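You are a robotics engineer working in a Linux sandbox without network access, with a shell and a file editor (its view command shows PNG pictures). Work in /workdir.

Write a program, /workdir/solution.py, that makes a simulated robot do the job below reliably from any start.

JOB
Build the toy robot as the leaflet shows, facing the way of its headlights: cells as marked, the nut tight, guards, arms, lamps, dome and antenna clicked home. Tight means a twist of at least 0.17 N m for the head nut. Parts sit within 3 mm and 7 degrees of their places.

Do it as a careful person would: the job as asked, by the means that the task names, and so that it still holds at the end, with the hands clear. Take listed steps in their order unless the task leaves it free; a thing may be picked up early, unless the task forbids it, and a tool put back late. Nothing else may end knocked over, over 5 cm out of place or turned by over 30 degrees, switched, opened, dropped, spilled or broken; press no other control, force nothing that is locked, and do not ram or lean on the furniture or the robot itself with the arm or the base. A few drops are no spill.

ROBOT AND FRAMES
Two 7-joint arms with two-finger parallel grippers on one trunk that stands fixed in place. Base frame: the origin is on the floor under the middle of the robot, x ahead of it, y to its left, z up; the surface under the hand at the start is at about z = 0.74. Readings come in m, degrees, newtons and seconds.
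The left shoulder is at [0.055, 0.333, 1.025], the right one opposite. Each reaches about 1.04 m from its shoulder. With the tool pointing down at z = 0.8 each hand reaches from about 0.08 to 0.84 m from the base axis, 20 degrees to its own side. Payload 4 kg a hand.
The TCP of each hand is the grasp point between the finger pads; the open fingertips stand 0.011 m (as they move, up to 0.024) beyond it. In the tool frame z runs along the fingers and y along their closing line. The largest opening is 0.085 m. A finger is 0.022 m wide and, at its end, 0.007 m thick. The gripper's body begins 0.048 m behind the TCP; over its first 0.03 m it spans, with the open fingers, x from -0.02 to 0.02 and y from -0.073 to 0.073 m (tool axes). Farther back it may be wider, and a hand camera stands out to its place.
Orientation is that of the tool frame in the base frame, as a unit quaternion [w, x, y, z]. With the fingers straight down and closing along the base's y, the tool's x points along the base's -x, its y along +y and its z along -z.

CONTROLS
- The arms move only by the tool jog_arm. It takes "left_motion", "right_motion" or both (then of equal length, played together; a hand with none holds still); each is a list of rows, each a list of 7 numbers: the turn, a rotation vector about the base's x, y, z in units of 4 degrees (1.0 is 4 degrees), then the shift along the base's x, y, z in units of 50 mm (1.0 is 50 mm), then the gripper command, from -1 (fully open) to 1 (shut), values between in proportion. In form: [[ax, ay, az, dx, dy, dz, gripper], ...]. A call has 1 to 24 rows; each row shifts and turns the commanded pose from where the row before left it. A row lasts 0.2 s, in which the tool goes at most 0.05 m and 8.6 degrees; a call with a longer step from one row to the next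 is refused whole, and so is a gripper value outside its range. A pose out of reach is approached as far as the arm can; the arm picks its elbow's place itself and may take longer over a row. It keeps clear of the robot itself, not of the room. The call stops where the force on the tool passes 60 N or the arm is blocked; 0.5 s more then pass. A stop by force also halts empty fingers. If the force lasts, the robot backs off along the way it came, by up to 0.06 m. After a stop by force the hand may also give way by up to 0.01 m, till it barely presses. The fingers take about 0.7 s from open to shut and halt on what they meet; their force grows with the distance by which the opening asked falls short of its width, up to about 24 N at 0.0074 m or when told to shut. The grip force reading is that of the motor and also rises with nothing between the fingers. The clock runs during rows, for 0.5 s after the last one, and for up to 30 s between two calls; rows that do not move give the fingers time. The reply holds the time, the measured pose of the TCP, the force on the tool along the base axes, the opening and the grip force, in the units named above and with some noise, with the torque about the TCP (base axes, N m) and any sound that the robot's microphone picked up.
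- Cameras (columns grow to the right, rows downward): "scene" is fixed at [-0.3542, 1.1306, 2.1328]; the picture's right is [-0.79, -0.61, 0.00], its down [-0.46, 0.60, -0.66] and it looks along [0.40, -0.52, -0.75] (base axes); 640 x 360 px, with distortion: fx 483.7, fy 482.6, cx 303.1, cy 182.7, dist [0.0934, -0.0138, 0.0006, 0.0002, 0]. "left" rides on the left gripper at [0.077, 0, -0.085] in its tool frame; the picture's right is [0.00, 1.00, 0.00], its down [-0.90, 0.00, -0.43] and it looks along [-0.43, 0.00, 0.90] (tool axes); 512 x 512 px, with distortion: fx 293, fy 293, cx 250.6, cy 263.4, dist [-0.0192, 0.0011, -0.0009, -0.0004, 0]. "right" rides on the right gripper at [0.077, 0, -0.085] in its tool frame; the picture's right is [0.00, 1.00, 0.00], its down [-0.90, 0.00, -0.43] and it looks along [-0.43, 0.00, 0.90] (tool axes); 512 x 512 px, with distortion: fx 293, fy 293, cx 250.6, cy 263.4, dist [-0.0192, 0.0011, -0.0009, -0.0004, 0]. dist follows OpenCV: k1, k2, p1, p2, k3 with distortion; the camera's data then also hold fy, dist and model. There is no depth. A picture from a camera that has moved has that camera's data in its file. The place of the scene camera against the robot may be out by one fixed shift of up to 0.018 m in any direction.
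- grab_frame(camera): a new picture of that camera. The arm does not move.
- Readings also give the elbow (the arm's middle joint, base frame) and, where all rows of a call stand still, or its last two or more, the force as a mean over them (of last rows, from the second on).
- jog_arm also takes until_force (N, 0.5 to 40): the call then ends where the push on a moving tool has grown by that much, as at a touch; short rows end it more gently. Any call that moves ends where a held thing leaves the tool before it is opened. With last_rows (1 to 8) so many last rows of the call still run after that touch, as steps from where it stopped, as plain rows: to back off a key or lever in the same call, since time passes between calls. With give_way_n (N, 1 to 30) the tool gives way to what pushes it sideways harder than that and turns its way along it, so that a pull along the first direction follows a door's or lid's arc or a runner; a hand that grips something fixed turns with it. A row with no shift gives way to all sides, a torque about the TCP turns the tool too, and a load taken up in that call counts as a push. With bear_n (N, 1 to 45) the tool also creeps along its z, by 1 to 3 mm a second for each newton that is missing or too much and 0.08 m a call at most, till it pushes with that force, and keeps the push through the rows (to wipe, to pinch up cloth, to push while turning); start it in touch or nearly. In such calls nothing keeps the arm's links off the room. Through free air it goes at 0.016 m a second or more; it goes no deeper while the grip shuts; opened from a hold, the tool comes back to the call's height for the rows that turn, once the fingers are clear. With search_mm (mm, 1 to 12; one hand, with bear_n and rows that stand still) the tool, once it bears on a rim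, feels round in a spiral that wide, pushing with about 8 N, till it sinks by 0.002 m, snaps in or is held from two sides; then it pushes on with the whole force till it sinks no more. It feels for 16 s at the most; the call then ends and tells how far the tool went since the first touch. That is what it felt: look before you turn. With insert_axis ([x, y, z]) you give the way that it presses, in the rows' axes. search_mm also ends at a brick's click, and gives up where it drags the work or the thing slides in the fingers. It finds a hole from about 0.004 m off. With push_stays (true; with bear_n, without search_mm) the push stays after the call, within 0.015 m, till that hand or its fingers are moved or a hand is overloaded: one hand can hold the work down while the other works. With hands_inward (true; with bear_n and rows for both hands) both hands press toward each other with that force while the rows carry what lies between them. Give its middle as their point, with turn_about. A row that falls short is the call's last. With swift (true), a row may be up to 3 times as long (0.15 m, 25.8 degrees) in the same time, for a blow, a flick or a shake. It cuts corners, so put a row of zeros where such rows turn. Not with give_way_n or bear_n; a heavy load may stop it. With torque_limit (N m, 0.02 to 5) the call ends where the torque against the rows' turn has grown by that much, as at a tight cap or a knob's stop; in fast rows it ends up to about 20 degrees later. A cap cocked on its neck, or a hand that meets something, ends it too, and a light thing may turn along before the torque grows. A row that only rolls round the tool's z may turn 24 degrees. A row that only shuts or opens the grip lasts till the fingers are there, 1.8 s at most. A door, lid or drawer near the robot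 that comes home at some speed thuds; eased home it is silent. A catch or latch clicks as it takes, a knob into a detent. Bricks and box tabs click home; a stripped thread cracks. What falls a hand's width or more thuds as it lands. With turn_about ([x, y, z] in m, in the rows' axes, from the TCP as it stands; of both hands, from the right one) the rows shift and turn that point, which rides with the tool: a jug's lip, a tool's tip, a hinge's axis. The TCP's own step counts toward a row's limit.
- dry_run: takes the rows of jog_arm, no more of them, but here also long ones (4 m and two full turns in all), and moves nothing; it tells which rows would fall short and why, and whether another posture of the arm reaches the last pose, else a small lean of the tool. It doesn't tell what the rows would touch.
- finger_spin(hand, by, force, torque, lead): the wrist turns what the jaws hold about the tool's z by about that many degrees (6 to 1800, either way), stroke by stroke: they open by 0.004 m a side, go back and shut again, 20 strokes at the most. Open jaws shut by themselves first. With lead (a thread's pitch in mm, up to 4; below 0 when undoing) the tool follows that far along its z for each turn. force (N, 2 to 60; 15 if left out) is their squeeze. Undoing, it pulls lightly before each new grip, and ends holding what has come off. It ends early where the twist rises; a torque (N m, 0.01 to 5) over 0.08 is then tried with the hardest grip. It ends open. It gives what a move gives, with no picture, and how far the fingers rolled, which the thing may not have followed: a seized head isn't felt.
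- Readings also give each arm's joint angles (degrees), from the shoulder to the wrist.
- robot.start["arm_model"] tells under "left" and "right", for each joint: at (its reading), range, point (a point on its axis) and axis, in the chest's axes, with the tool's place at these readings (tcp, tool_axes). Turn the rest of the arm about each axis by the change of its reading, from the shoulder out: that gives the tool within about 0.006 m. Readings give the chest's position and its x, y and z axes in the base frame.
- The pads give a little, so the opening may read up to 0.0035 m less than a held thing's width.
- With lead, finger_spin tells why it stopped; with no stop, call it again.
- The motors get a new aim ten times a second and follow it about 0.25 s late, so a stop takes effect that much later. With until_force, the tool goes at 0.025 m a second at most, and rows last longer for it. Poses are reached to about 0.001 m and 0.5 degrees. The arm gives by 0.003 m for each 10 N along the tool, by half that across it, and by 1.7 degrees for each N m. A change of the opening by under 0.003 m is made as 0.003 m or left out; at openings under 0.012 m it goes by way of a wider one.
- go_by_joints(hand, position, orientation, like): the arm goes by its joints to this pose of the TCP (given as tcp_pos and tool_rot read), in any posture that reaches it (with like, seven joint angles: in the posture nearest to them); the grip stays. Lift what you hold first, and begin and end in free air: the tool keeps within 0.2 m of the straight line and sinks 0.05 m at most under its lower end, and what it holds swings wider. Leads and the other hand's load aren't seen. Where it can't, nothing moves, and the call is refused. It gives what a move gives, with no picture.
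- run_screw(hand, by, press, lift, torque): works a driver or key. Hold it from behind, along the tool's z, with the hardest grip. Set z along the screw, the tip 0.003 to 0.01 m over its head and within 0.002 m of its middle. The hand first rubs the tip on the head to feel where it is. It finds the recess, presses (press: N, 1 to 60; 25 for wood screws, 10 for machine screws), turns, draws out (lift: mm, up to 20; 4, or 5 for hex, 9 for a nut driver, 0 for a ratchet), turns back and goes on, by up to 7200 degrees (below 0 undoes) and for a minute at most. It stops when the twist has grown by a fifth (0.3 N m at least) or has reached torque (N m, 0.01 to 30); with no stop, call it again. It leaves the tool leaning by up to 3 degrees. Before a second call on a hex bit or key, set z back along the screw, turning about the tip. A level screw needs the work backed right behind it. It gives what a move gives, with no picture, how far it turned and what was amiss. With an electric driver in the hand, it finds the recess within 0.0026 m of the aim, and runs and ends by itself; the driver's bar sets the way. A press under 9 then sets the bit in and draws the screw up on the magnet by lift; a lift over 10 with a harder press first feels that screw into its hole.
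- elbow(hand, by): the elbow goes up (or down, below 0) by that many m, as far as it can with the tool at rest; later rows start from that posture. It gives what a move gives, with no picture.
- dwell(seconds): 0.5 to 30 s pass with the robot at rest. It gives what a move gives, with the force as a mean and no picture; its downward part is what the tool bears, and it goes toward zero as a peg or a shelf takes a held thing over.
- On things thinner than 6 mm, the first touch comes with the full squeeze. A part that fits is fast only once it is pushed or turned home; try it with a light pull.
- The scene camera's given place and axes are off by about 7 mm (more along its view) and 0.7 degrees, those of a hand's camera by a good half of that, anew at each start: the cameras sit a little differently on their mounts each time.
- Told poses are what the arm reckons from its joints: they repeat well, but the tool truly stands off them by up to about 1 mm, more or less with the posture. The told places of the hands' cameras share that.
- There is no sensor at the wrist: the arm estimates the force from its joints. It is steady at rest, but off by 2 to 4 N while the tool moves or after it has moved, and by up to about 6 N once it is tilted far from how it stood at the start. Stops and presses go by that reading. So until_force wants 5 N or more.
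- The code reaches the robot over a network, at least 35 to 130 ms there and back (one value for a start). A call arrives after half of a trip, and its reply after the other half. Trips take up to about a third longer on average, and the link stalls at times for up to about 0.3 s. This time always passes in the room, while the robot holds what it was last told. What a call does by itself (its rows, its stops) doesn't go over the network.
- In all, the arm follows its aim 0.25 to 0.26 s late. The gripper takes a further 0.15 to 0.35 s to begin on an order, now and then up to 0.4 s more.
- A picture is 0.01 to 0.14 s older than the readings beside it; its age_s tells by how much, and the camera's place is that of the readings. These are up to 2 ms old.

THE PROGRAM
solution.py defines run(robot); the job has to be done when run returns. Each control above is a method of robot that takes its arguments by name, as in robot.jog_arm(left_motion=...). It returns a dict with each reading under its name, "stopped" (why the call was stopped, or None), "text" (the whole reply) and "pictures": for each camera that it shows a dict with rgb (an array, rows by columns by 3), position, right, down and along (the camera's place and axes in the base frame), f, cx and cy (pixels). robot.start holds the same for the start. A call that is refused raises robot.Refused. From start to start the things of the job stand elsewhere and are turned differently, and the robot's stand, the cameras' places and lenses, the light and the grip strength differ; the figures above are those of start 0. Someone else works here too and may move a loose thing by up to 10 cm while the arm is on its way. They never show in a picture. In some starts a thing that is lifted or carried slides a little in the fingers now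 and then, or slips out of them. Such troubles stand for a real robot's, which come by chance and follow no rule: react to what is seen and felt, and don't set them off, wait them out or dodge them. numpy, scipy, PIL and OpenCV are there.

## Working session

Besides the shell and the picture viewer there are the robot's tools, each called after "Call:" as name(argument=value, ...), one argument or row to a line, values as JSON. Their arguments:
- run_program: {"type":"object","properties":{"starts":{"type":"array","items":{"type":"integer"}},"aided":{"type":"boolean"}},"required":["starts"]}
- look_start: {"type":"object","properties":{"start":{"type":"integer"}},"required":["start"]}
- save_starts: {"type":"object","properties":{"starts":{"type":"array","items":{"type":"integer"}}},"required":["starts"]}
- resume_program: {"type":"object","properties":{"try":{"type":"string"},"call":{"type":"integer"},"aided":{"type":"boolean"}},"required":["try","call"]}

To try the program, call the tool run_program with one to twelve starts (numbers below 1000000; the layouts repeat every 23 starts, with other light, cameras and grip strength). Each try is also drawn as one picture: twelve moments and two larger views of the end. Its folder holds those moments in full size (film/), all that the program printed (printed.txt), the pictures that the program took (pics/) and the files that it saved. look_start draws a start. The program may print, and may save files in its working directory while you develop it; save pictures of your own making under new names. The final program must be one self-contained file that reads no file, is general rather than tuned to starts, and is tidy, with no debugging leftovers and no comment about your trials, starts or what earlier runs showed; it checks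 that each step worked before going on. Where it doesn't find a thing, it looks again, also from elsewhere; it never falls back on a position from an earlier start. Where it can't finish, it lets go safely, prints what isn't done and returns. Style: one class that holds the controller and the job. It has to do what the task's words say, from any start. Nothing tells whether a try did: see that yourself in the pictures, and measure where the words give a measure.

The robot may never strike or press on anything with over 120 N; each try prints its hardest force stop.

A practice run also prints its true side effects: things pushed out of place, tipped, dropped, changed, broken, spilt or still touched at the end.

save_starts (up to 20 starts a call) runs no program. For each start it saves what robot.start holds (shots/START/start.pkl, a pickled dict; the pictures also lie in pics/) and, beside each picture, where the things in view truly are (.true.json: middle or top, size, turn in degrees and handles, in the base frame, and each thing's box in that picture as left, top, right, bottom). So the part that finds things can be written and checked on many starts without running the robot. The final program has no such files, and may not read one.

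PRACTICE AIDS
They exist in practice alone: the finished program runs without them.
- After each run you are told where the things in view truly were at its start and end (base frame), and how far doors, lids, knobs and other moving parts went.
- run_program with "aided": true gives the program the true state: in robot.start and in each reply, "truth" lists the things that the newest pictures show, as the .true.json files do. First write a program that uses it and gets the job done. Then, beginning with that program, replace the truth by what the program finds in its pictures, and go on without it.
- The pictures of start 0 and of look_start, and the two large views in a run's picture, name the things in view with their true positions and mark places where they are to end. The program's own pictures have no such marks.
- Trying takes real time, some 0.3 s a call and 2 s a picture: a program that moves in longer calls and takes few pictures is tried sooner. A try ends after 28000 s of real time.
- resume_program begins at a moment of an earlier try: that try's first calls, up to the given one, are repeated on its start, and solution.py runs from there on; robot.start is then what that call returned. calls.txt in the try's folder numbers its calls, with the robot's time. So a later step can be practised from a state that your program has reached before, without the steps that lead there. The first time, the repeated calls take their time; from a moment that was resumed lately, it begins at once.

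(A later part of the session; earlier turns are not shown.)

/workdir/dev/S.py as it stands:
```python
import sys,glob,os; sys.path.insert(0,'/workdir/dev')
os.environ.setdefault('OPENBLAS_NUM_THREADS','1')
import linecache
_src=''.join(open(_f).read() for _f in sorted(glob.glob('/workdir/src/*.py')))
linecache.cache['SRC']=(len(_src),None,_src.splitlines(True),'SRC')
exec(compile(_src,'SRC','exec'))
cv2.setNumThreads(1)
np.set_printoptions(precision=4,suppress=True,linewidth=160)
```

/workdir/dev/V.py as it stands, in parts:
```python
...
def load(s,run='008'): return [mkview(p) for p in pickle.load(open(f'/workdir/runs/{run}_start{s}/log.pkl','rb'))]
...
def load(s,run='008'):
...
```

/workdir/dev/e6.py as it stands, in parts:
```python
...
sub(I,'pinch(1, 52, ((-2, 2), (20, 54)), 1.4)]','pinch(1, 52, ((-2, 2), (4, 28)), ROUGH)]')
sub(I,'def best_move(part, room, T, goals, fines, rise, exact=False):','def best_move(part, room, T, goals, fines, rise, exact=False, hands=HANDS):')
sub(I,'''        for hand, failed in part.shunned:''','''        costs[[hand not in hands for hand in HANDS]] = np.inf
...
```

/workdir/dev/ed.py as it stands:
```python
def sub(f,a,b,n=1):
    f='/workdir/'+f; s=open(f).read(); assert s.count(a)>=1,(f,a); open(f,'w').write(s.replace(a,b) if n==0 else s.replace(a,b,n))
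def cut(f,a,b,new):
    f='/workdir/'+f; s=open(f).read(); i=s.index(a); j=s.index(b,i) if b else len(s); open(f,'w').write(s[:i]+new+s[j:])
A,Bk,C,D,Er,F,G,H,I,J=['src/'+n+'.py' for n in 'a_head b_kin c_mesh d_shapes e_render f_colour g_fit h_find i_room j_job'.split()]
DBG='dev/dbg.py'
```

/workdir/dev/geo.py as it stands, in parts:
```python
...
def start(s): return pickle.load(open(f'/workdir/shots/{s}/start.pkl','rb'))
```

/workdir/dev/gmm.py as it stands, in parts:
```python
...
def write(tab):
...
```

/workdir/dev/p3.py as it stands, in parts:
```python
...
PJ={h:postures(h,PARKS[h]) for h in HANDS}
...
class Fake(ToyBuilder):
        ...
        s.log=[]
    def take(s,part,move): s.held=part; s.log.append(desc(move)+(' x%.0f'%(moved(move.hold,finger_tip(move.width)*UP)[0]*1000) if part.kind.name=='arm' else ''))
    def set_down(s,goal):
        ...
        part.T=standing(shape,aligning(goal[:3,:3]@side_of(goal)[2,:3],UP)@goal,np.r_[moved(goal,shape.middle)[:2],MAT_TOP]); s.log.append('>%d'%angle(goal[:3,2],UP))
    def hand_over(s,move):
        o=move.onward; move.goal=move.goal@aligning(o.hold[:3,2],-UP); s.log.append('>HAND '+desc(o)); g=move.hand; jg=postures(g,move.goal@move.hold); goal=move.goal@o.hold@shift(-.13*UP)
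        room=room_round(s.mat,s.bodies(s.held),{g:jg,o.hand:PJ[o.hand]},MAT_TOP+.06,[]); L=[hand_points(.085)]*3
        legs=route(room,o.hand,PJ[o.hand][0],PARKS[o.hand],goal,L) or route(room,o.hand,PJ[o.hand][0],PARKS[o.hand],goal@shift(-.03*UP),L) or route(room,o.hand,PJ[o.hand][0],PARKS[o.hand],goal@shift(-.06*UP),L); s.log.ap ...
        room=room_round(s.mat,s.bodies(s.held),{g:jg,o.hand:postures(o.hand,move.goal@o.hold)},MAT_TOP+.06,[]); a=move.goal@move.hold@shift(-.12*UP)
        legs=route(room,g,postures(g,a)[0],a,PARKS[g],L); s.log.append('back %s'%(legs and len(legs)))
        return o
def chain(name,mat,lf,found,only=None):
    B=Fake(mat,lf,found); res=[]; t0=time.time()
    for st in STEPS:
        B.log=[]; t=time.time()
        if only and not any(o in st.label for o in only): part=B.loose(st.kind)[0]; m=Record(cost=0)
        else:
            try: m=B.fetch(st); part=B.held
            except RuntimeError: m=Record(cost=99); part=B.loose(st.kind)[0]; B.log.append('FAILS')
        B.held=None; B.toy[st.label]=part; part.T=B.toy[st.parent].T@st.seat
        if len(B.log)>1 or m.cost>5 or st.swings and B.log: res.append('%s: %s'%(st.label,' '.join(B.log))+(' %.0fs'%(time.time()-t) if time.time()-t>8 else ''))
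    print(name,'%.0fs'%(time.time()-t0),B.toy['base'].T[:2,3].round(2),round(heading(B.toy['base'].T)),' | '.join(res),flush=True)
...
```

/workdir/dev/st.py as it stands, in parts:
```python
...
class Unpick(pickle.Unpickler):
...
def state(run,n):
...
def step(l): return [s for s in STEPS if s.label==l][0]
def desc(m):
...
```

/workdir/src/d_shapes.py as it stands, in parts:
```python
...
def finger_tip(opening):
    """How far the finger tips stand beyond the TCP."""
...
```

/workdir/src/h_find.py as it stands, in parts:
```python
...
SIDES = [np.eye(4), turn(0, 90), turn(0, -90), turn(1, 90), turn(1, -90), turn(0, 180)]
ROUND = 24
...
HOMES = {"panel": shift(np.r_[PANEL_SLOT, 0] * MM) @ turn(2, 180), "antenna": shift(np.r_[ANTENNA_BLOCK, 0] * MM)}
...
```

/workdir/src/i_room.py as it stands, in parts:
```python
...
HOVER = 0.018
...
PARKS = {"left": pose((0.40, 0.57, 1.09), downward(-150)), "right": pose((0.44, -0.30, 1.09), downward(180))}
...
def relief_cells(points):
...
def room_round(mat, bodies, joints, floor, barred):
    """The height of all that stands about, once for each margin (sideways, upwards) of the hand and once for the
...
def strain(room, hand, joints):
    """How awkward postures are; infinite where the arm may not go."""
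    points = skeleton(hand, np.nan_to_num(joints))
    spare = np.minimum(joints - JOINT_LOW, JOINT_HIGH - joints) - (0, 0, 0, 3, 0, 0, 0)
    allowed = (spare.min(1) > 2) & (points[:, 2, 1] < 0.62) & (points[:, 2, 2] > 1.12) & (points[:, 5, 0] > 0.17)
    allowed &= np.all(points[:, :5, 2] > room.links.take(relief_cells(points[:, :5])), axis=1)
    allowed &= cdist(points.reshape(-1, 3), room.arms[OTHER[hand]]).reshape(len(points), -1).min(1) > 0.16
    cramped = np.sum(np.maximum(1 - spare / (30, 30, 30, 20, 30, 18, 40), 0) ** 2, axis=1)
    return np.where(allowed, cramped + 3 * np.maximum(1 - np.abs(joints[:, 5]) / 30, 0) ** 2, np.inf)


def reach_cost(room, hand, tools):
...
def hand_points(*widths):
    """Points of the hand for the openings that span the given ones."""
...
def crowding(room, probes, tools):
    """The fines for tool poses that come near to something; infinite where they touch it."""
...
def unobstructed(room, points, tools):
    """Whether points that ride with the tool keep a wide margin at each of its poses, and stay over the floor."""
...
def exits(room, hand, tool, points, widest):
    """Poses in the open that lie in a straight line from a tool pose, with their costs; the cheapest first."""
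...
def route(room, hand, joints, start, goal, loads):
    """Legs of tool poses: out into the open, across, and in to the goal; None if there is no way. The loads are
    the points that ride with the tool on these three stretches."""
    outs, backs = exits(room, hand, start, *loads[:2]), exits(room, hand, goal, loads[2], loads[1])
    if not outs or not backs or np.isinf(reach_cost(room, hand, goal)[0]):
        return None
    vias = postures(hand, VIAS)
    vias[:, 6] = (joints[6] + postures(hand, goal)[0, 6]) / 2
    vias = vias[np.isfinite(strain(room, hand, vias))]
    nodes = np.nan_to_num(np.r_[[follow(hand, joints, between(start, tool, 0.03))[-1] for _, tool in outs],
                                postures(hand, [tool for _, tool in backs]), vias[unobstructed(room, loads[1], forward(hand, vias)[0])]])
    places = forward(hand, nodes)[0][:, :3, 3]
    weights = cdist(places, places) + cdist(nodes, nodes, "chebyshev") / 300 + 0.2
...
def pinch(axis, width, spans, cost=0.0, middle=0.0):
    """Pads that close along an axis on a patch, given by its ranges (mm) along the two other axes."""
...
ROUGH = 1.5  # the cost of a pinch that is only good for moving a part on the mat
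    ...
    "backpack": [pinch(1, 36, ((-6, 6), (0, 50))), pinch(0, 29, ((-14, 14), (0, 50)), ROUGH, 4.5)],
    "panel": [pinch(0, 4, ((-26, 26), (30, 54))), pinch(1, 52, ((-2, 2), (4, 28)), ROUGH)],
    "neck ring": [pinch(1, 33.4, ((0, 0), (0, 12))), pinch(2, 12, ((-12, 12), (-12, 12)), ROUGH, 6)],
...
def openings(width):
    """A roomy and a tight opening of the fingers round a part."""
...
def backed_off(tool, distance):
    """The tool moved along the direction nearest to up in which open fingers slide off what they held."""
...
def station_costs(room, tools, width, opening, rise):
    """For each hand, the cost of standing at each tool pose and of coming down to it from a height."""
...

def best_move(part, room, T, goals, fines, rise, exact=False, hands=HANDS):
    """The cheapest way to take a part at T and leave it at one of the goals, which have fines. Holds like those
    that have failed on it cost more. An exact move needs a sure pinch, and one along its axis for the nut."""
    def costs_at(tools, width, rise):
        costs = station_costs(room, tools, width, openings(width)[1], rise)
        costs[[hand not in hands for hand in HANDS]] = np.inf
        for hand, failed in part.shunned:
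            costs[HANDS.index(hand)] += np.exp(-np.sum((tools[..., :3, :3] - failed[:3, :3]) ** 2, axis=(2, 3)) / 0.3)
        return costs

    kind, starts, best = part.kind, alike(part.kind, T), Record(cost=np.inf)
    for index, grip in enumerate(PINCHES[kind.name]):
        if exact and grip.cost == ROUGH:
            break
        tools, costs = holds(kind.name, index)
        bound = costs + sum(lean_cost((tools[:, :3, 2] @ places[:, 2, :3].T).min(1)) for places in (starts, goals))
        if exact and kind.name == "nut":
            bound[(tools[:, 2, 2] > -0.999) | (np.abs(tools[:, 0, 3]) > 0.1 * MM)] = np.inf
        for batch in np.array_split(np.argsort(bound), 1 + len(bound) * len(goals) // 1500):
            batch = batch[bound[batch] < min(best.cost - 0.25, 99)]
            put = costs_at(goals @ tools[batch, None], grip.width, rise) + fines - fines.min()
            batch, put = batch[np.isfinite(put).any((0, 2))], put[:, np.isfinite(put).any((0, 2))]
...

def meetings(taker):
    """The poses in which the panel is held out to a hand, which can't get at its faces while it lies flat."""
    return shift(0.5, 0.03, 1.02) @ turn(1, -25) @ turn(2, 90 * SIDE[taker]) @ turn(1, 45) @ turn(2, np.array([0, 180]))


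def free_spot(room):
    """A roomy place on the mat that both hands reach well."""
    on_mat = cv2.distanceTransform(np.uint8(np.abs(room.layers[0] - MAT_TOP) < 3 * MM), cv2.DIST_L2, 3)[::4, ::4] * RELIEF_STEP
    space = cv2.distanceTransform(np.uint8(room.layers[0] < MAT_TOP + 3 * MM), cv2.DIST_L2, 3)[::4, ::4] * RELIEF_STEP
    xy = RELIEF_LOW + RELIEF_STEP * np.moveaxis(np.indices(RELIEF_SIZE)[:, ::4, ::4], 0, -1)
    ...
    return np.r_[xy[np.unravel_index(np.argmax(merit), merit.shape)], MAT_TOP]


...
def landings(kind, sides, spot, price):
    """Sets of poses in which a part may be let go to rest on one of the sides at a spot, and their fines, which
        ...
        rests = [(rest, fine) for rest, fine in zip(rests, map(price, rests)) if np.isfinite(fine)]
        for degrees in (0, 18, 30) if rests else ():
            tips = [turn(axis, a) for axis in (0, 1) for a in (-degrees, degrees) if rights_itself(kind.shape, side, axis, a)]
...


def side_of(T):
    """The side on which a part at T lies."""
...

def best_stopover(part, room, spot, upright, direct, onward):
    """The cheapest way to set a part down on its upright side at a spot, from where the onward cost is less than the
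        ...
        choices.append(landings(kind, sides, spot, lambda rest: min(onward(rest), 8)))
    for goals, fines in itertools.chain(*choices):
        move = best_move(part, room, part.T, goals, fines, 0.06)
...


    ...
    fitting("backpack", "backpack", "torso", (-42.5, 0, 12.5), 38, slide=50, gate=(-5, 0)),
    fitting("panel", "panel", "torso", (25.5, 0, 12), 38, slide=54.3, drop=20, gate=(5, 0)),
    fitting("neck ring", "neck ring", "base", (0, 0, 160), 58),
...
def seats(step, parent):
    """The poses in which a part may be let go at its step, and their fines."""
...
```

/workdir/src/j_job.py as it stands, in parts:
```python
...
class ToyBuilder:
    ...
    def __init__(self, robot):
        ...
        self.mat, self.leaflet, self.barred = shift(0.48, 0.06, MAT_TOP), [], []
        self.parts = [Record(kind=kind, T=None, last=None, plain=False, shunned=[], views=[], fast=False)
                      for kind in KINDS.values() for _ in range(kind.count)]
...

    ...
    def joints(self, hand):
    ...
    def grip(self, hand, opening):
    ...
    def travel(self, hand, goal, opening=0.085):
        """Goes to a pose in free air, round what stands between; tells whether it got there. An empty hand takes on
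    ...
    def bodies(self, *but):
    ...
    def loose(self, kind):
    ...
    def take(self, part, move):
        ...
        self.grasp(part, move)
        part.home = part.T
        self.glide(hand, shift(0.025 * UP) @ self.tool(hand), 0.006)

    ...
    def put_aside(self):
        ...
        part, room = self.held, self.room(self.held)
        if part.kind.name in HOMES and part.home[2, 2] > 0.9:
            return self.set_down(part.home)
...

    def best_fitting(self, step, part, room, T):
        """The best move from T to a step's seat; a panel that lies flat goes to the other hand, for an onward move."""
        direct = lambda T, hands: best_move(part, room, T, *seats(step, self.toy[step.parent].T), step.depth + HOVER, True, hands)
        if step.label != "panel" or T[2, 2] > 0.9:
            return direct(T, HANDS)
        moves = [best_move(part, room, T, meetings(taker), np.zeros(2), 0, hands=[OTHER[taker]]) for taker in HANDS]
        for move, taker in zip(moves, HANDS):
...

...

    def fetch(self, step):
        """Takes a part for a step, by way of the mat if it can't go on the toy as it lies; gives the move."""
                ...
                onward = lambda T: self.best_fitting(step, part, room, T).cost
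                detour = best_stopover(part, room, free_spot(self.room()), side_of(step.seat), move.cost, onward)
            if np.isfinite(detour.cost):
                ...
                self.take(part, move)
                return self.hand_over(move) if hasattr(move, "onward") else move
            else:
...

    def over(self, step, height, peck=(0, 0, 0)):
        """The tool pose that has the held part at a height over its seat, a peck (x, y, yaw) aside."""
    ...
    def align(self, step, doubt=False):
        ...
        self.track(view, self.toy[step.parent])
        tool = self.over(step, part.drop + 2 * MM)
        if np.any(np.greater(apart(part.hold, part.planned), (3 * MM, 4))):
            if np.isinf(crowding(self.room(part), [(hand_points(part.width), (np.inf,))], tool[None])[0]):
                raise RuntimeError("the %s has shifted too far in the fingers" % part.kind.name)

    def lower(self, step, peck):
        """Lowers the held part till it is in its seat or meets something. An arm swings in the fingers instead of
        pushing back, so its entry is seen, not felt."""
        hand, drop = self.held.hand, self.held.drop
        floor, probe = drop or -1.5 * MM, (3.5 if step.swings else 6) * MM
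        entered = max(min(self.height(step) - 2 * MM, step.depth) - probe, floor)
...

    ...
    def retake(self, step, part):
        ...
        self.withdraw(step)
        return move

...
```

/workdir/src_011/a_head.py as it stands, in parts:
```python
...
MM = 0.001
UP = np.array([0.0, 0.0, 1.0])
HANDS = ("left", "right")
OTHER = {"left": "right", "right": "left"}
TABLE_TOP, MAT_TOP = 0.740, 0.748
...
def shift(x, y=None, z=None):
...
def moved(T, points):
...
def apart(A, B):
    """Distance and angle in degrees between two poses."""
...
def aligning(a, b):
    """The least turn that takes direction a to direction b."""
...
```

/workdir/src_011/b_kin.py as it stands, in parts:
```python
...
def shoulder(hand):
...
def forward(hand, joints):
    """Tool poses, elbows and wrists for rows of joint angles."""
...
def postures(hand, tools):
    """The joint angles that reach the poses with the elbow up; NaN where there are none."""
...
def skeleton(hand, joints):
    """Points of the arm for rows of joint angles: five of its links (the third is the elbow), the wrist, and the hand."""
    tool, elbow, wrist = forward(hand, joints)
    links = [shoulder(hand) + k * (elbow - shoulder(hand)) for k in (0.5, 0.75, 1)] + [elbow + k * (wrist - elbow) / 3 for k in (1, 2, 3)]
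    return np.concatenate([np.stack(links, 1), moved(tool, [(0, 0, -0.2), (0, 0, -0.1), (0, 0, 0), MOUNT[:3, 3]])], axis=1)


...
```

```bash
cd /workdir/dev; cat > r1.py <<'E'
from st import *
B=state('012_start108',72); st=step('right guard'); part=B.loose(st.kind)[0]
part.shunned=[]; B.barred=[]
m=B.best_fitting(st,part,B.room(part),part.T); print(desc(m))
h=m.hand; goal=backed_off(m.start@m.hold,.055); j=B.joints(h); start=forward(h,j)[0][0]
room=B.room(None,parked=False); L=[hand_points(.085),hand_points(.085,m.opening),hand_points(m.opening)]
print(reach_cost(room,h,goal), postures(h,goal))
outs,backs=exits(room,h,start,*L[:2]),exits(room,h,goal,L[2],L[1])
print([(round(c,1),t[:3,3]) for c,t in outs]); print([(round(c,1),t[:3,3],postures(h,t).round()) for c,t in backs])
for z in np.arange(0,.3,.03):
    t=shift(z*UP)@goal; jj=postures(h,t); print(round(z,2),reach_cost(room,h,t),unobstructed(room,L[1],t[None]),jj.round(),skeleton(h,jj)[0][[2,5]].ravel().round(2))
print(B.toy['base'].T[:3,3])
print(route(room,h,j,start,goal,L))
E
./py r1.py
```

```text
infTraceback (most recent call last):
  File "/workdir/dev/r1.py", line 5, in <module>
    h=m.hand; goal=backed_off(m.start@m.hold,.055); j=B.joints(h); start=forward(h,j)[0][0]
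      ^^^^^^
AttributeError: 'types.SimpleNamespace' object has no attribute 'hand'
```

```bash
cd /workdir/dev; sed -i 's/^m=B.best_fitting.*/room=B.room(part); m=best_stopover(part,room,free_spot(B.room()),side_of(st.seat),np.inf,lambda T:B.best_fitting(st,part,room,T).cost); print(desc(m))/' r1.py; ./py r1.py; sed -n 1,40p ../runs/012_start108/log.txt | cut -c1-220
```

```text
5.7l 10/19 w26
[inf] [[ 75.8165  32.8132   0.     108.3395  17.4979  36.8533  -1.2747]]
[(np.float64(0.8), array([0.4209, 0.2072, 0.8624])), (np.float64(0.8), array([0.3936, 0.2185, 0.8624])), (np.float64(0.8), array([0.4098, 0.1961, 0.8848])), (np.float64(0.8), array([0.3936, 0.2028, 0.8848])), (np.float64(0.8), array([0.3774, 0.1961, 0.8848])), (np.float64(0.9), array([0.3663, 0.2072, 0.8624])), (np.float64(1.1), array([0.3963, 0.195 , 0.9508])), (np.float64(1.1), array([0.451 , 0.1799, 0.9339]))]
[(np.float64(0.7), array([ 0.289 , -0.0858,  0.8481]), array([[ 67.,  33.,   0., 103.,  15.,  40.,  10.]])), (np.float64(1.0), array([ 0.2443, -0.0858,  0.8627]), array([[ 73.,  30.,   0., 105.,  15.,  42.,   4.]])), (np.float64(1.0), array([ 0.2376, -0.0695,  0.8627]), array([[ 73.,  28.,   0., 109.,  16.,  40.,   3.]])), (np.float64(1.0), array([ 0.2376, -0.102 ,  0.8627]), array([[ 74.,  31.,   0., 103.,  15.,  44.,   3.]])), (np.float64(1.0), array([ 0.2692, -0.0379,  0.8481]), array([[ 67.,  28.,   0., 113.,  17.,  35.,   7.]])), (np.float64(1.0), array([ 0.2692, -0.1336,  0.8481]), array([[72., 37.,  0., 95., 14., 45.,  7.]]))]
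0.0 [inf] [False] [[ 76.  33.   0. 108.  17.  37.  -1.]] [ 0.13  0.11  1.38  0.16 -0.08  1.13]
0.03 [inf] [ True] [[ 76.  30.   0. 107.  16.  42.   1.]] [ 0.12  0.13  1.39  0.16 -0.08  1.16]
0.06 [inf] [ True] [[ 76.  27.   0. 105.  14.  46.   3.]] [ 0.12  0.15  1.4   0.16 -0.08  1.19]
0.09 [inf] [ True] [[ 76.  24.   0. 102.  13.  51.   4.]] [ 0.11  0.17  1.41  0.16 -0.08  1.22]
0.12 [inf] [ True] [[76. 22.  0. 99. 13. 56.  6.]] [ 0.11  0.18  1.42  0.16 -0.08  1.25]
0.15 [inf] [ True] [[76. 20.  0. 96. 12. 61.  7.]] [ 0.11  0.19  1.42  0.16 -0.08  1.28]
0.18 [inf] [ True] [[76. 18.  0. 93. 11. 66.  8.]] [ 0.1   0.21  1.42  0.16 -0.08  1.31]
0.21 [inf] [ True] [[76. 17.  0. 89. 11. 72.  9.]] [ 0.1   0.21  1.43  0.16 -0.08  1.34]
0.24 [inf] [ True] [[76. 16.  0. 84. 11. 77. 10.]] [ 0.1   0.22  1.43  0.16 -0.08  1.37]
0.27 [inf] [ True] [[76. 15.  0. 79. 10. 82. 11.]] [ 0.1   0.22  1.43  0.16 -0.08  1.4 ]
[0.4433 0.1412 0.7486]
None
faults ['right claw']
survey t=62 cpu=28 base [0.44 0.14] 75 missing [] unsure ['nut']
== left guard  #37 t=62 cpu=28
  take guard left cost 2.0 lean 9/9 open 34 at [0.35 0.01 0.75] up 1->0 tip [19.  0.  5.]
    v9 inspect [-0.7 -0.3 0.2 | 0.1 0.0 0.0] m=1.15 lead 2.9 5.9 plain 
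  taken w=22.8/23.0
    v10 held [-1.1 -0.1 0.4 | 0.6 -0.0 -0.0] m=1.09 n=114
    v10 toy [-0.8 0.1 0.7 | 0.1 0.0 -0.1] m=1.07 
    v11 held [-0.1 0.0 0.2 | 0.2 -0.0 -0.0] m=1.09 n=115
    v11 toy [0.0 0.1 0.2 | -0.0 -0.1 -0.0] m=1.06 
  lowered to 0.0 peck [0. 0. 0.] F [0.5 1.7 1.7]
      #68 t=141 jog_arm {'bear_n': 24}  F=[-3.6  2.7 24. ] z=816.5 w=22.8 | heard: snap
    v12 toy [0.2 0.3 -0.3 | 0.0 0.0 -0.1] m=1.07 
  v12 CHECK left guard home=True fast=True [-0.3 -0.0 -0.9 | 0.3 0.3 -0.4] m=1.14 lead 22.3 ev 5371
== right guard  #72 t=147 cpu=73
  take guard left cost 5.7 lean 11/20 open 37 at [ 0.24 -0.09  0.75] up 31->0 tip [-0.  0.  7.]
    TRAVEL FAILED left [ 0.22 -0.09  0.83] [-172.7 -265.2 -21.6 | 15.0 -15.9 -162.7] [ 28.6  24.   15.7 120.  -24.6  38.8 -69.4] [[ 75.82  32.81   0.   108.34  17.5   36.85  -1.27]]
  !! SETBACK RuntimeError('the left hand found no way') ['fetch', 'take', 'take', 'reach']
== right guard  #72 t=147 cpu=79
  take guard right cost 6.2 lean 15/22 open 37 at [ 0.24 -0.09  0.75] up 31->0 tip [ 0. -1.  5.]
    TRAVEL FAILED right [ 0.22 -0.08  0.83] [-218.7 217.8 -263.1 | -16.4 -0.5 90.1] [33.3  9.7 35.2 89.1 -5.5 82.5  2.1] [[ 70.82  24.56  -0.   128.68  24.28  34.8   -1.07]]
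  !! SETBACK RuntimeError('the right hand found no way') ['fetch', 'take', 'take', 'reach']
== right guard  #75 t=166 cpu=84
  take guard left cost 8.7 lean 11/20 open 37 at [ 0.24 -0.09  0.75] up 31->0 tip [-0.  0.  7.]
    TRAVEL FAILED left [ 0.22 -0.09  0.83] [-179.0 -655.7 -259.1 | 10.7 -7.5 -117.5] [-18.6  14.5  22.5  82.5  -5.5  84.1  11.5] [[ 75.82  32.81   0.   108.34  17.5   36.85  -1.27]]
  !! SETBACK RuntimeError('the left hand found no way') ['fetch', 'take', 'take', 'reach']
== right guard  #75 t=166 cpu=90
  take guard right cost 9.2 lean 22/27 open 37 at [ 0.24 -0.09  0.75] up 31->0 tip [4. 0. 7.]
    TRAVEL FAILED right [ 0.22 -0.08  0.83] [-218.9 217.8 -262.0 | -23.4 6.5 88.6] [33.3  9.7 35.2 89.1 -5.5 82.5  2.1] [[ 73.17  29.66  -0.   121.17  22.03  46.46  -0.98]]
  !! SETBACK RuntimeError('the right hand found no way') ['fetch', 'take', 'take', 'reach']
== right guard  #75 t=166 cpu=97
  take guard left cost 11.3 lean 28/33 open 37 at [ 0.24 -0.09  0.75] up 31->0 tip [-8.  1.  8.]
    v13 inspect [0.3 0.6 0.5 | -0.3 0.3 -0.1] m=1.11 lead 5.9 9.9 plain 
  taken w=26.0/25.9
  SET DOWN guard [0.34 0.   0.76]
    v14 held [0.3 -0.1 -1.6 | 0.8 -0.7 -0.3] m=0.97 n=145
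    v15 inspect [-0.2 1.3 0.2 | 0.5 0.4 0.2] m=1.11 lead 11.5 plain 
  take guard left cost 2.0 lean 9/9 open 34 at [0.34 0.01 0.75] up 1->0 tip [19.  0.  5.]
    v16 inspect [-1.9 0.2 0.2 | -0.0 -0.3 -0.1] m=1.15 lead 2.2 9.1 plain 
  taken w=22.8/23.0
```

```bash
cd /workdir/runs/012_start108; ls | grep -v '^v\|^state' ; sed -n 466,476p calls.txt | cut -c1-260; grep -n "#473" -B8 -A3 log.txt | cut -c1-250; grep -h "leant" ../*/log.txt | cut -c1-200 | head -20
```

```text
calls.txt
film
film.png
log.txt
pics
printed.txt
solution.py
466 1004.4 s jog_arm
467 1005.4 s jog_arm
468 1006.4 s jog_arm
469 1007.3 s jog_arm
470 1008.7 s jog_arm
471 1010.9 s jog_arm
472 1013.7 s jog_arm
473 1019.8 s jog_arm
474 1021.6 s jog_arm
475 1024.5 s jog_arm
476 1025.5 s jog_arm
149-    v56 inspect [-7.1 3.7 0.4 | 1.6 5.2 -165.8] m=0.76 lead 3.1 3.2 plain 
150-  take panel right cost 4.1 lean 23/18 open 15 at [0.27 0.3  0.75] up 5->0 tip [-0. 22. 44.]
151-    v57 inspect [6.6 8.9 1.8 | 13.1 2.0 -13.3] m=0.81 lead 0.9 4.1 plain 
152-  !! SETBACK RuntimeError('the panel lies otherwise than planned') ['fetch', 'take', 'take']
153-== panel  #459 t=988 cpu=216
154-  take panel right cost 4.4 lean 54/36 open 15 at [0.28 0.31 0.75] up 18->0 tip [-0. 17. 45.]
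155-    v58 inspect [1.6 -2.0 -0.9 | 0.1 -0.3 -0.2] m=0.58 lead 0.0 4.3 plain 
156-  taken w=3.9/4.0
157:      #473 t=1020 jog_arm {}  F=[-0.6 -1.2 -0.3] z=1054.4 w=3.9 | the left upper arm leant on something, up to 23 N
158-    v59 held [1.4 -0.9 -8.6 | 1.9 2.5 -0.3] m=0.68 n=51
159-    v59 toy [-0.2 -1.0 0.2 | 0.1 -0.0 0.3] m=0.88 parent [0.2 -0.4 0.2 | -0.3 -0.1 -0.2] m=0.85
160-  !! SETBACK RuntimeError('the panel has shifted too far in the fingers') ['place', 'insert', 'align']
      #456 t=763 jog_arm {'until_force': 6} row 5 (left hand): touch F=[ 2.9 -1.8  0.2] Tq=[ 0.27 -0.05 -0.07] z=996.7 w=23.9 | the right upper arm leant on something, up to 20 N
      #458 t=767 jog_arm {'bear_n': 5, 'torque_limit': 0.15}  F=[ 3.7 -1.9  2.8] Tq=[ 0.09 -0.07 -0.16] z=996.0 w=23.9 | the right upper arm leant on something, up to 8 N
      #459 t=826 finger_spin {'hand': 'left', 'by': 720, 'lead': 2, 'torque': 0.25, 'force': 20}  F=[ 0.8 -0.5  0.4] Tq=[ 0.19  0.1  -0.06] z=994.3 w=37.6 | the right upper arm leant on something, up 
      #460 t=886 finger_spin {'hand': 'left', 'by': 720, 'lead': 2, 'torque': 0.25, 'force': 20}  F=[ 0.4 -1.1 -0.9] Tq=[ 0.24  0.1  -0.02] z=991.4 w=37.6 | the right upper arm leant on something, up 
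      #461 t=952 finger_spin {'hand': 'left', 'by': 720, 'lead': 2, 'torque': 0.25, 'force': 20} the twist at the wrist rose to the torque asked for F=[ 1.7  1.6 -1.5] Tq=[-0.19  0.26 -0.08] z=990.2 w
      #493 t=1001 jog_arm {'bear_n': 22}  F=[-0.8  2.7 17.4] Tq=[ 0.33 -0.04 -0.14] z=902.1 w=18.1 | the right upper arm leant on something, up to 8 N
      #473 t=1020 jog_arm {}  F=[-0.6 -1.2 -0.3] z=1054.4 w=3.9 | the left upper arm leant on something, up to 23 N
```

```bash
cd /workdir/runs; for f in */log.txt; do awk -v f=$f '/^== /{s=$2" "$3} /INJECTED/{inj=1} /  take /{inj=0} /left the tool/{ if(!inj){match($0,/z=[0-9.]+/); print f, s, substr($0,RSTART,RLENGTH)} }' $f; done; ls | wc -l; ls
```

```text
011_start80/log.txt left guard z=802.5
011_start80/log.txt right claw z=927.7
011_start80/log.txt antenna #1366 z=878.6
011_start81/log.txt left cell z=854.4
011_start81/log.txt waist ring z=799.8
011_start81/log.txt torso #290 z=896.4
012_start100/log.txt right guard z=799.4
012_start108/log.txt cover #237 z=795.4
012_start110/log.txt waist ring z=853.0
43
003_start0
004_start1
005_start1
006_start1
007_start23
007_start25
007_start26
007_start27
008_start0
008_start10
008_start11
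008_start12
008_start14
008_start16
008_start2
008_start20
008_start3
008_start6
008_start7
008_start9
009_start12
009_start9
010_start32
010_start35
010_start48
010_start51
010_start53
010_start57
011_start69
011_start80
011_start81
012_start100
012_start102
012_start105
012_start106
012_start108
012_start110
012_start112
012_start113
012_start93
012_start95
012_start96
012_start98
```

```bash
cd /workdir/dev; cp -r ../src /workdir/dev/src_run012; cat > e2.py <<'E'
from ed import *
sub(I,'"panel": [pinch(0, 4, ((-26, 26), (30, 54))), pinch(1, 52, ((-2, 2), (4, 28)), ROUGH)],','"panel": [pinch(1, 52, ((-2, 2), (10, 54)))],')
cut(I,'def meetings(taker):','def free_spot','')
cut(J,'    def best_fitting(','    def fetch(','''    def best_fitting(self, step, part, room, T):
        """The best move from T to a step's seat."""
        return best_move(part, room, T, *seats(step, self.toy[step.parent].T), step.depth + HOVER, True)

''')
sub(J,'return self.hand_over(move) if hasattr(move, "onward") else move','return move')
sub(I,', exact=False, hands=HANDS):',', exact=False):')
sub(I,'        costs[[hand not in hands for hand in HANDS]] = np.inf\n','')
sub(I,' or np.isinf(reach_cost(room, hand, goal)[0]):',':')
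sub(I,'- (0, 0, 0, 3, 0, 0, 0)','- (0, 0, 0, 3, 0, 4, 0)')
sub(I,'''    allowed = (spare.min(1) > 2) & (points[:, 2, 1] < 0.62) & (points[:, 2, 2] > 1.12) & (points[:, 5, 0] > 0.17)
    allowed &= np.all(points[:, :5, 2] > room.links.take(relief_cells(points[:, :5])), axis=1)
    allowed &= cdist(points.reshape(-1, 3), room.arms''','''    allowed = (spare.min(1) > 2) & (points[:, 4, 1] < 0.62) & (points[:, 4, 2] > 1.12) & (points[:, 7, 0] > 0.17)
    allowed &= np.all(points[:, 2:7, 2] > room.links.take(relief_cells(points[:, 2:7])), axis=1)
    allowed &= cdist(points.reshape(-1, 3), room.arms''')
sub(Bk,'"""Points of the arm for rows of joint angles: five of its links (the third is the elbow), the wrist, and the hand."""','"""Points of the arm for rows of joint angles: seven of its links (the fifth is the elbow), the wrist, and the hand."""')
sub(Bk,'[shoulder(hand) + k * (elbow - shoulder(hand)) for k in (0.5, 0.75, 1)]','[shoulder(hand) + k * (elbow - shoulder(hand)) / 4 for k in range(5)]')
E
python e2.py; sed -i '/def hand_over/,/return o$/d' p3.py; ls det*.pkl; sed -i "s/m.cost>5 or st.swings and B.log/m.cost>5 or (st.swings or only) and B.log/" p3.py; (./py p3.py 0 1 2 3 4 5 6 7 8 9 10 11 panel > o1.txt 2>&1 & ./py p3.py 12 13 14 15 16 17 18 19 20 21 22 panel > o2.txt 2>&1; wait); cat o1.txt o2.txt
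```

```text
det0.pkl
det10.pkl
det11.pkl
det12.pkl
det14.pkl
det16.pkl
det2.pkl
det20.pkl
det3.pkl
det6.pkl
det7.pkl
det9.pkl
0 1s [0.46 0.12] -93 panel: 2.1r 0/0 w52
Traceback (most recent call last):
  File "/workdir/dev/p3.py", line 32, in <module>
    mat,lf,out,cams=pickle.load(open(f'det{s}.pkl','rb')); chain(s,mat.T,lf.T,[(f.name,f.T) for f in out],only)
                                ~~~~^^^^^^^^^^^^^^^^^^^^
FileNotFoundError: [Errno 2] No such file or directory: 'det1.pkl'
12 1s [0.42 0.02] -179 panel: 2.1r 0/0 w52
Traceback (most recent call last):
  File "/workdir/dev/p3.py", line 32, in <module>
    mat,lf,out,cams=pickle.load(open(f'det{s}.pkl','rb')); chain(s,mat.T,lf.T,[(f.name,f.T) for f in out],only)
                                ~~~~^^^^^^^^^^^^^^^^^^^^
FileNotFoundError: [Errno 2] No such file or directory: 'det13.pkl'
```

```bash
cd /workdir/dev; cat > mkdet.py <<'E'
from st import *
import os,re
for d in sorted(glob.glob('/workdir/runs/01*'))[::-1]:
    s=int(d.split('start')[1])%23; fs=sorted(glob.glob(d+'/state_*.pkl'))
    if os.path.exists(f'det{s}.pkl') or not fs: continue
    try: x=Unpick(open(fs[0],'rb')).load()
    except Exception as e: print(d,e); continue
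    if any(p.T is None for p in x['parts']): print(d,'missing'); continue
    pickle.dump((Record(T=x['mat']),Record(T=x['leaflet'][0][1]),[Record(name=p.kind.name,T=p.T) for p in x['parts']],None),open(f'det{s}.pkl','wb')); print('made',s)
E
./py mkdet.py; L=$(ls det*.pkl | tr -dc '0-9\n' | sort -n | tr '\n' ' '); echo $L; ./py p3.py $L panel
```

```text
made 1
made 21
made 18
made 13
made 8
0 1 2 3 6 7 8 9 10 11 12 13 14 16 18 20 21
0 1s [0.46 0.12] -93 panel: 2.1r 0/0 w52
1 0s [0.52 0.04] -180 panel: 2.1r 1/0 w52
2 1s [0.63 0.19] 0 panel: 3.3l 0/0 w52
3 0s [0.63 0.06] 2 panel: 2.3r 8/8 w52
6 0s [0.42 0.14] 180 panel: 2.1r 0/0 w52
7 0s [0.58 0.02] -14 panel: 2.1r 0/0 w52
8 0s [0.57 0.09] 180 panel: 2.1l 0/0 w52
9 0s [0.52 0.16] -19 panel: 2.4r 8/9 w52
10 0s [0.46 0.03] -162 panel: 2.1r 0/0 w52
11 0s [0.53 0.13] 4 panel: 2.3r 8/9 w52
12 0s [0.42 0.02] -179 panel: 2.1r 0/0 w52
13 0s [0.52 0.14] -180 panel: 2.1r 0/0 w52
14 0s [0.46 0.19] -95 panel: 2.1r 0/0 w52
16 0s [0.45 0.14] 75 panel: 2.2r 0/0 w52
18 0s [ 0.42 -0.01] -180 panel: 2.1r 0/0 w52
20 0s [0.67 0.06] -155 panel: 2.1l 0/0 w52
21 0s [ 0.56 -0.04] -2 panel: 2.1r 0/0 w52
```

```bash
cd /workdir/dev; cat > e3.py <<'E'
from ed import *
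sub(I,'for degrees in (0, 18, 30) if rests else ():','for degrees in (0, 18, 30, 70) if rests else ():')
sub(J,'''                detour = best_stopover(part, room, free_spot(self.room()), side_of(step.seat), move.cost, onward)''','''                ready = side_of(step.kind.common[0] if step.kind.name in HOMES else step.seat)
                detour = best_stopover(part, room, free_spot(self.room()), ready, move.cost, onward)''')
cut(I,'def best_stopover(','    for goals, fines in itertools.chain','''def best_stopover(part, room, spot, ready, direct, onward):
    """The cheapest way to set a part down at a spot on the side on which it is ready to be fitted, from where the
    onward cost is less than the direct one; if it can't be laid so, it is brought a step nearer to that."""
    kind, side = part.kind, side_of(part.T)
    choices = [landings(kind, [ready], spot, lambda rest: cost if (cost := onward(rest)) < direct - 1.5 else np.inf)]
    if side is not ready and np.isinf(direct):
        sides = SIDES[1:2] if kind.spins == ROUND else SIDES[1:5] if side is SIDES[5] else [side] + SIDES[1:5]
        choices.append(landings(kind, sides, spot, lambda rest: min(onward(rest), 8)))
''')
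E
python e3.py; ./py p4.py 0 1 2 3 6 7 8 9 10 11 12 13 14 16 18 20 21 panel
```

```text
0 panel [4] 6.7r 0/0 w52 >90 4.7r 0/90 w52 [3] 12.2l 62/47 w52 >19 2.1l 0/0 w52
1 panel [4] 9.9l 0/0 w52 >90 7.0r 18/72 w52 [3] 9.8l 0/0 w52 >90 9.8l 0/0 w52 >90 10.1l 0/0 w52 >90 9.8l 0/0 w52 >90 FAILS 36s
2 panel [4] FAILS [3] 6.6r 0/90 w52
3 panel [4] FAILS [3] 8.4l 0/0 w52 >90 6.6l 0/89 w52
6 panel [4] FAILS [3] 11.3l 8/8 w52 >90 10.0l 0/0 w52 >90 10.0l 0/0 w52 >90 10.0l 0/0 w52 >90 FAILS 13s
7 panel [4] FAILS [3] 6.6r 0/90 w52
8 panel [4] 5.1r 0/89 w52 [3] 9.8l 0/0 w52 >90 10.9l 8/8 w52 >90 10.9l 8/8 w52 >90 10.9l 8/8 w52 >90 FAILS 41s
9 panel [4] FAILS [3] 8.5r 0/0 w52 >90 6.6r 0/90 w52
10 panel [4] FAILS [3] 9.8r 0/0 w52 >90 9.8r 0/0 w52 >90 9.8r 0/0 w52 >90 9.8r 0/0 w52 >90 FAILS 13s
11 panel [4] FAILS [3] 8.4r 0/0 w52 >90 6.6r 0/90 w52
12 panel [4] FAILS [3] 9.8r 0/0 w52 >90 9.8l 0/0 w52 >90 9.8l 0/0 w52 >90 9.8l 0/0 w52 >90 FAILS 13s
13 panel [4] 8.8l 0/0 w52 >90 7.0r 18/72 w52 [3] 9.9r 0/0 w52 >90 9.8l 0/0 w52 >90 15.5l 63/47 w52 >160 10.2l 45/44 w52 >90 FAILS 31s
14 panel [4] 7.2r 0/0 w52 >90 4.8r 0/89 w52 [3] 8.6r 0/0 w52 >90 6.7l 0/90 w52 12s
16 panel [4] 7.1r 0/0 w52 >90 5.1l 0/89 w52 [3] FAILS 77s
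18 panel [4] FAILS [3] 9.8r 0/0 w52 >90 10.1l 0/0 w52 >90 10.1l 0/0 w52 >90 10.1l 0/0 w52 >90 FAILS 14s
20 panel [4] 7.3r 0/0 w52 >90 5.5r 0/90 w52 [3] 10.7l 8/8 w52 >90 10.7l 8/8 w52 >90 13.8r 63/47 w52 >160 8.3r 36/53 w52 >90 FAILS 33s
21 panel [4] FAILS [3] 6.6l 0/90 w52
```

```bash
cd /workdir/dev; cp src_run012/* ../src/; cat > e2.py <<'E'
from ed import *
sub(I,'"panel": [pinch(0, 4, ((-26, 26), (30, 54))), pinch(1, 52, ((-2, 2), (4, 28)), ROUGH)],','"panel": [pinch(1, 52, ((-2, 2), (38, 54))), pinch(1, 52, ((-2, 2), (4, 22)), ROUGH)],')
sub(I,' or np.isinf(reach_cost(room, hand, goal)[0]):',':')
sub(I,'- (0, 0, 0, 3, 0, 0, 0)','- (0, 0, 0, 3, 0, 4, 0)')
sub(I,'''    allowed = (spare.min(1) > 2) & (points[:, 2, 1] < 0.62) & (points[:, 2, 2] > 1.12) & (points[:, 5, 0] > 0.17)
    allowed &= np.all(points[:, :5, 2] > room.links.take(relief_cells(points[:, :5])), axis=1)
    allowed &= cdist(points.reshape(-1, 3), room.arms''','''    allowed = (spare.min(1) > 2) & (points[:, 4, 1] < 0.62) & (points[:, 4, 2] > 1.12) & (points[:, 7, 0] > 0.17)
    allowed &= np.all(points[:, 2:7, 2] > room.links.take(relief_cells(points[:, 2:7])), axis=1)
    allowed &= cdist(points.reshape(-1, 3), room.arms''')
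sub(Bk,'"""Points of the arm for rows of joint angles: five of its links (the third is the elbow), the wrist, and the hand."""','"""Points of the arm for rows of joint angles: seven of its links (the fifth is the elbow), the wrist, and the hand."""')
sub(Bk,'[shoulder(hand) + k * (elbow - shoulder(hand)) for k in (0.5, 0.75, 1)]','[shoulder(hand) + k * (elbow - shoulder(hand)) / 4 for k in range(5)]')
sub(I,'''"""The poses in which the panel is held out to a hand, which can't get at its faces while it lies flat."""''','''"""The poses in which the panel is held out to a hand, which can't take it from the top while it lies flat."""''')
E
python e2.py; grep -n "holding" ../src/j_job.py | head -3; grep -n "def hand_over" -A14 ../src/j_job.py
```

```text
116:        holding = self.held and self.held.hand == hand
117:        widths = self.width(hand), self.width(hand) if holding else opening
119:        if holding:
426:    def hand_over(self, move):
427-        """Passes the held part to the other hand; gives that hand's move."""
428-        part, giver, onward = self.held, move.hand, move.onward
429-        self.reach(giver, move.goal @ aligning(onward.hold[:3, 2], -UP) @ part.hold)
430-        self.regard_held(self.look(giver))
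431-        if not any(self.travel(onward.hand, part.T @ onward.hold @ shift(-back * UP), 0.025) for back in (0.13, 0.16, 0.19)):
432-            raise RuntimeError("the hands found no way to meet")
433-        self.grasp(part, onward)
434-        self.grip(giver, move.opening)
435-        self.glide(giver, self.tool(giver) @ shift(-0.12 * UP))
436-        return onward
437-
438-    def fetch(self, step):
439-        """Takes a part for a step, by way of the mat if it can't go on the toy as it lies; gives the move."""
440-        for _ in range(4):
```

```bash
cd /workdir/dev; cat > e3.py <<'E'
from ed import *
sub(I,', exact=False, hands=HANDS):',', exact=None, hands=HANDS):')
sub(I,'''    that have failed on it cost more. An exact move needs a sure pinch, and one along its axis for the nut."""''','''    that have failed on it cost more. An exact move needs a sure pinch, and one along its axis for the nut; an
    inexact one leaves the sure pinch free."""''')
sub(I,'''        if exact and grip.cost == ROUGH:
            break''','''        if exact == (grip.cost == ROUGH):
            continue''')
sub(J,'np.zeros(2), 0, hands=[OTHER[taker]])','np.zeros(2), 0, False, [OTHER[taker]])')
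sub(J,'''        if not any(self.travel(onward.hand, part.T @ onward.hold @ shift(-back * UP), 0.025) for back in (0.13, 0.16, 0.19)):
''','''        if not self.travel(onward.hand, part.T @ onward.hold @ shift(-0.13 * UP), onward.opening):
''')
sub(J,'        part.home = part.T\n','''        if part.home is None or part.kind.name not in HOMES:
            part.home = part.T
''')
sub(J,'T=None, last=None,','T=None, last=None, home=None,')
cut(J,'        if part.kind.name in HOMES and part.home[2, 2] > 0.9:','    def best_fitting','''        choices = [landings(part.kind, SIDES, free_spot(room), lambda rest: 0.0), [(part.home[None], 0.0)]]
        for goals, fines in itertools.chain(*choices[::-1 if part.kind.name in HOMES else 1]):
            costs = station_costs(room, goals @ part.hold, part.width, openings(part.width)[1], 0.03)[HANDS.index(part.hand)] + fines
            if np.isfinite(costs.min()):
                return self.set_down(goals[np.argmin(costs)])
        raise RuntimeError("there is no place for the %s" % part.kind.name)

''')
cut(J,'        tool = self.over(step, part.drop + 2 * MM)\n','    def lower(','''        if np.any(np.greater(apart(part.hold, part.planned), (3 * MM, 4))):
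            drops = step.drops[step.drops >= part.drop]
            tools = np.array([self.over(step, drop + 2 * MM) for drop in drops])
            drops = drops[np.isfinite(crowding(self.room(part), [(hand_points(part.width), (np.inf,))], tools))]
            if not len(drops):
                raise RuntimeError("the %s has shifted too far in the fingers" % part.kind.name)
            part.drop = drops[0]

''')
sub(I,'slide=54.3, drop=20','slide=54.3, drop=24')
E
python e3.py; python - <<'E'
s=open('p3.py').read()
s=s.replace("def chain(",'''    def hand_over(s,move):
        o=move.onward; move.goal=move.goal@aligning(o.hold[:3,2],-UP); s.log.append('>HAND '+desc(o)); g=move.hand; jg=postures(g,move.goal@move.hold); goal=move.goal@o.hold@shift(-.13*UP)
        room=room_round(s.mat,s.bodies(s.held),{g:jg,o.hand:PJ[o.hand]},MAT_TOP+.06,[]); L=[hand_points(.085)]*3
        legs=route(room,o.hand,PJ[o.hand][0],PARKS[o.hand],goal,L); s.log.append('route '+str(len(legs) if legs else (reach_cost(room,o.hand,goal),postures(o.hand,goal),cdist(skeleton(o.hand,np.nan_to_num(postures(o.hand,goal)))[0],room.arms[g]).min())))
        P=moved(move.goal@move.hold,hand_points(.052)); s.log.append('gap '+' '.join('%.0f'%(1000*cdist(P,moved(t,hand_points(.063))).min()) for t in (goal,backed_off(move.goal@o.hold,.045),move.goal@o.hold)))
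        room=room_round(s.mat,s.bodies(s.held),{g:jg,o.hand:postures(o.hand,move.goal@o.hold)},MAT_TOP+.06,[]); a=move.goal@move.hold@shift(-.12*UP)
        legs=route(room,g,postures(g,a)[0],a,PARKS[g],L); s.log.append('back %s'%(legs and len(legs)))
        return o
def chain(''')
s=s.replace("if part.kind.name=='arm' else ''))","if part.kind.name=='arm' else ' tip %s z%.0f'%((moved(move.hold,finger_tip(move.width)*UP)*1000).round(),move.goal[2,3]*1000-852) if part.kind.name=='panel' else ''))")
open('p3.py','w').write(s)
E
./py p3.py 0 2 3 9 16 panel;  ./py p4.py 0 1 2 3 6 7 8 9 10 11 12 13 14 16 18 20 21 panel
```

```text
0 0s [0.46 0.12] -93 panel: 2.1r 0/0 w52 tip [ 0.  0. 43.] z16
2 1s [0.63 0.19] 0 panel: 3.3l 26/27 w52 tip [ 3.  0. 48.] z16
3 0s [0.63 0.06] 2 panel: 2.3r 8/8 w52 tip [ 0.  0. 45.] z16
9 0s [0.52 0.16] -19 panel: 2.4r 8/9 w52 tip [ 2.  0. 45.] z17
16 0s [0.45 0.14] 75 panel: 2.2r 0/0 w52 tip [-2. -0. 43.] z16
0 panel [4] 3.2r 0/50 w52 tip [-1.  0. 13.] z168 >HAND 2.7l 42/9 w52 route 3 gap 125 39 20 back 3 [3] 3.3r 0/50 w52 tip [ 1.  0. 19.] z168 >HAND 2.7l 50/0 w52 route 3 gap 108 40 16 back 3
1 panel [4] 3.2r 0/50 w52 tip [-1.  0. 13.] z168 >HAND 2.7l 42/9 w52 route 3 gap 125 39 20 back 3 [3] 3.2r 0/50 w52 tip [ 1.  0. 13.] z168 >HAND 2.7l 50/0 w52 route 3 gap 140 46 22 back 3
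2 panel [4] 3.3r 0/50 w52 tip [-1. -0. 15.] z168 >HAND 2.7l 50/0 w52 route 3 gap 138 44 20 back 3 [3] 3.2r 0/50 w52 tip [ 1.  0. 13.] z168 >HAND 2.7l 50/0 w52 route 3 gap 140 46 22 back 3
3 panel [4] 3.4r 0/50 w52 tip [-1.  0. 13.] z168 >HAND 2.7l 50/0 w52 route 3 gap 140 46 22 back 3 [3] 3.2r 0/50 w52 tip [ 1.  0. 13.] z168 >HAND 2.7l 50/0 w52 route 3 gap 111 46 22 back 3
6 panel [4] 4.4l 8/42 w52 tip [1. 0. 9.] z168 >HAND 2.7r 42/9 w52 route 3 gap 76 23 5 back 3 [3] 3.9l 8/42 w52 tip [-0. -0. 11.] z168 >HAND 2.7r 50/0 w52 route 3 gap 92 38 19 back 3
7 panel [4] 3.2r 0/50 w52 tip [-1.  0. 13.] z168 >HAND 2.7l 50/0 w52 route 3 gap 111 46 22 back 3 [3] 3.2r 0/50 w52 tip [ 1.  0. 13.] z168 >HAND 2.7l 50/0 w52 route 3 gap 140 46 22 back 3
8 panel [4] 3.2l 0/50 w52 tip [-1.  0. 13.] z168 >HAND 2.7r 42/8 w52 route 3 gap 125 39 20 back 3 [3] 3.8l 0/50 w52 tip [ 1.  0. 27.] z168 >HAND 2.7r 50/0 w52 route 3 gap 129 32 8 back 3
9 panel [4] 3.4l 0/50 w52 tip [-1. -0. 15.] z168 >HAND 2.9r 57/9 w52 route 3 gap 151 51 21 back 3 [3] 3.2r 0/50 w52 tip [ 1.  0. 13.] z168 >HAND 2.7l 50/0 w52 route 3 gap 111 46 22 back 3
10 panel [4] 3.2r 0/50 w52 tip [-1.  0. 13.] z168 >HAND 2.7l 42/9 w52 route 3 gap 94 39 17 back 3 [3] 3.2r 0/50 w52 tip [ 1.  0. 13.] z168 >HAND 2.7l 50/0 w52 route 3 gap 111 46 22 back 3
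11 panel [4] 3.6r 0/50 w52 tip [-1.  0.  3.] z168 >HAND 2.7l 42/8 w52 route 3 gap 134 49 30 back 3 [3] 3.2r 0/50 w52 tip [ 1.  0. 13.] z168 >HAND 2.7l 50/0 w52 route 3 gap 111 46 22 back 3
12 panel [4] 4.3l 8/57 w52 tip [ 1. -0. 17.] z168 >HAND 2.7r 42/9 w52 route 3 gap 141 41 18 back 3 [3] 3.2r 0/50 w52 tip [ 1.  0. 13.] z168 >HAND 2.7l 50/0 w52 route 3 gap 111 46 22 back 3
13 panel [4] 3.2l 0/50 w52 tip [-1.  0. 13.] z168 >HAND 2.7r 42/9 w52 route 3 gap 125 39 20 back 3 [3] 3.6r 0/50 w52 tip [ 1.  0. 23.] z168 >HAND 2.7l 50/0 w52 route 3 gap 106 36 12 back 3
14 panel [4] 3.2r 0/50 w52 tip [-1.  0. 11.] z168 >HAND 2.7l 42/8 w52 route 3 gap 127 41 22 back 3 [3] 3.2r 0/50 w52 tip [ 1.  0. 13.] z168 >HAND 2.7l 50/0 w52 route 3 gap 111 46 22 back 3
16 panel [4] 3.8r 8/42 w52 tip [1. 0. 9.] z168 >HAND 2.7l 42/8 w52 route 3 gap 76 23 20 back 3 [3] 3.8r 0/50 w52 tip [ 1. -0.  1.] z168 >HAND 2.7l 50/0 w52 route 3 gap 119 54 34 back 3
18 panel [4] 3.4r 0/50 w52 tip [-1.  0. 19.] z168 >HAND 2.7l 42/9 w52 route 3 gap 90 33 14 back 3 [3] 3.2r 0/50 w52 tip [ 1.  0. 13.] z168 >HAND 2.7l 50/0 w52 route 3 gap 111 46 22 back 3
20 panel [4] 3.2r 0/50 w52 tip [-1.  0. 13.] z168 >HAND 2.7l 42/9 w52 route 3 gap 125 39 20 back 3 [3] 3.3l 0/50 w52 tip [ 1.  0. 13.] z168 >HAND 3.0r 57/9 w52 route 3 gap 151 51 22 back 3
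21 panel [4] 3.2l 0/50 w52 tip [-1.  0. 13.] z168 >HAND 2.7r 50/0 w52 route 3 gap 140 46 22 back 3 [3] 3.2r 0/50 w52 tip [ 1.  0. 13.] z168 >HAND 2.7l 50/0 w52 route 3 gap 111 46 22 back 3
```

```bash
cd /workdir/dev; python lg.py 012_start112 nut -v | cut -c1-260 | head -40; ls ../runs/012_start112/state_* | tail -4
```

```text
##### 012_start112
== nut  #581 t=1247 cpu=198
 !! (no hand can fit the nut as it lies) [fetch]
../runs/012_start112/state_0436.pkl
../runs/012_start112/state_0513.pkl
../runs/012_start112/state_0545.pkl
../runs/012_start112/state_0581.pkl
```

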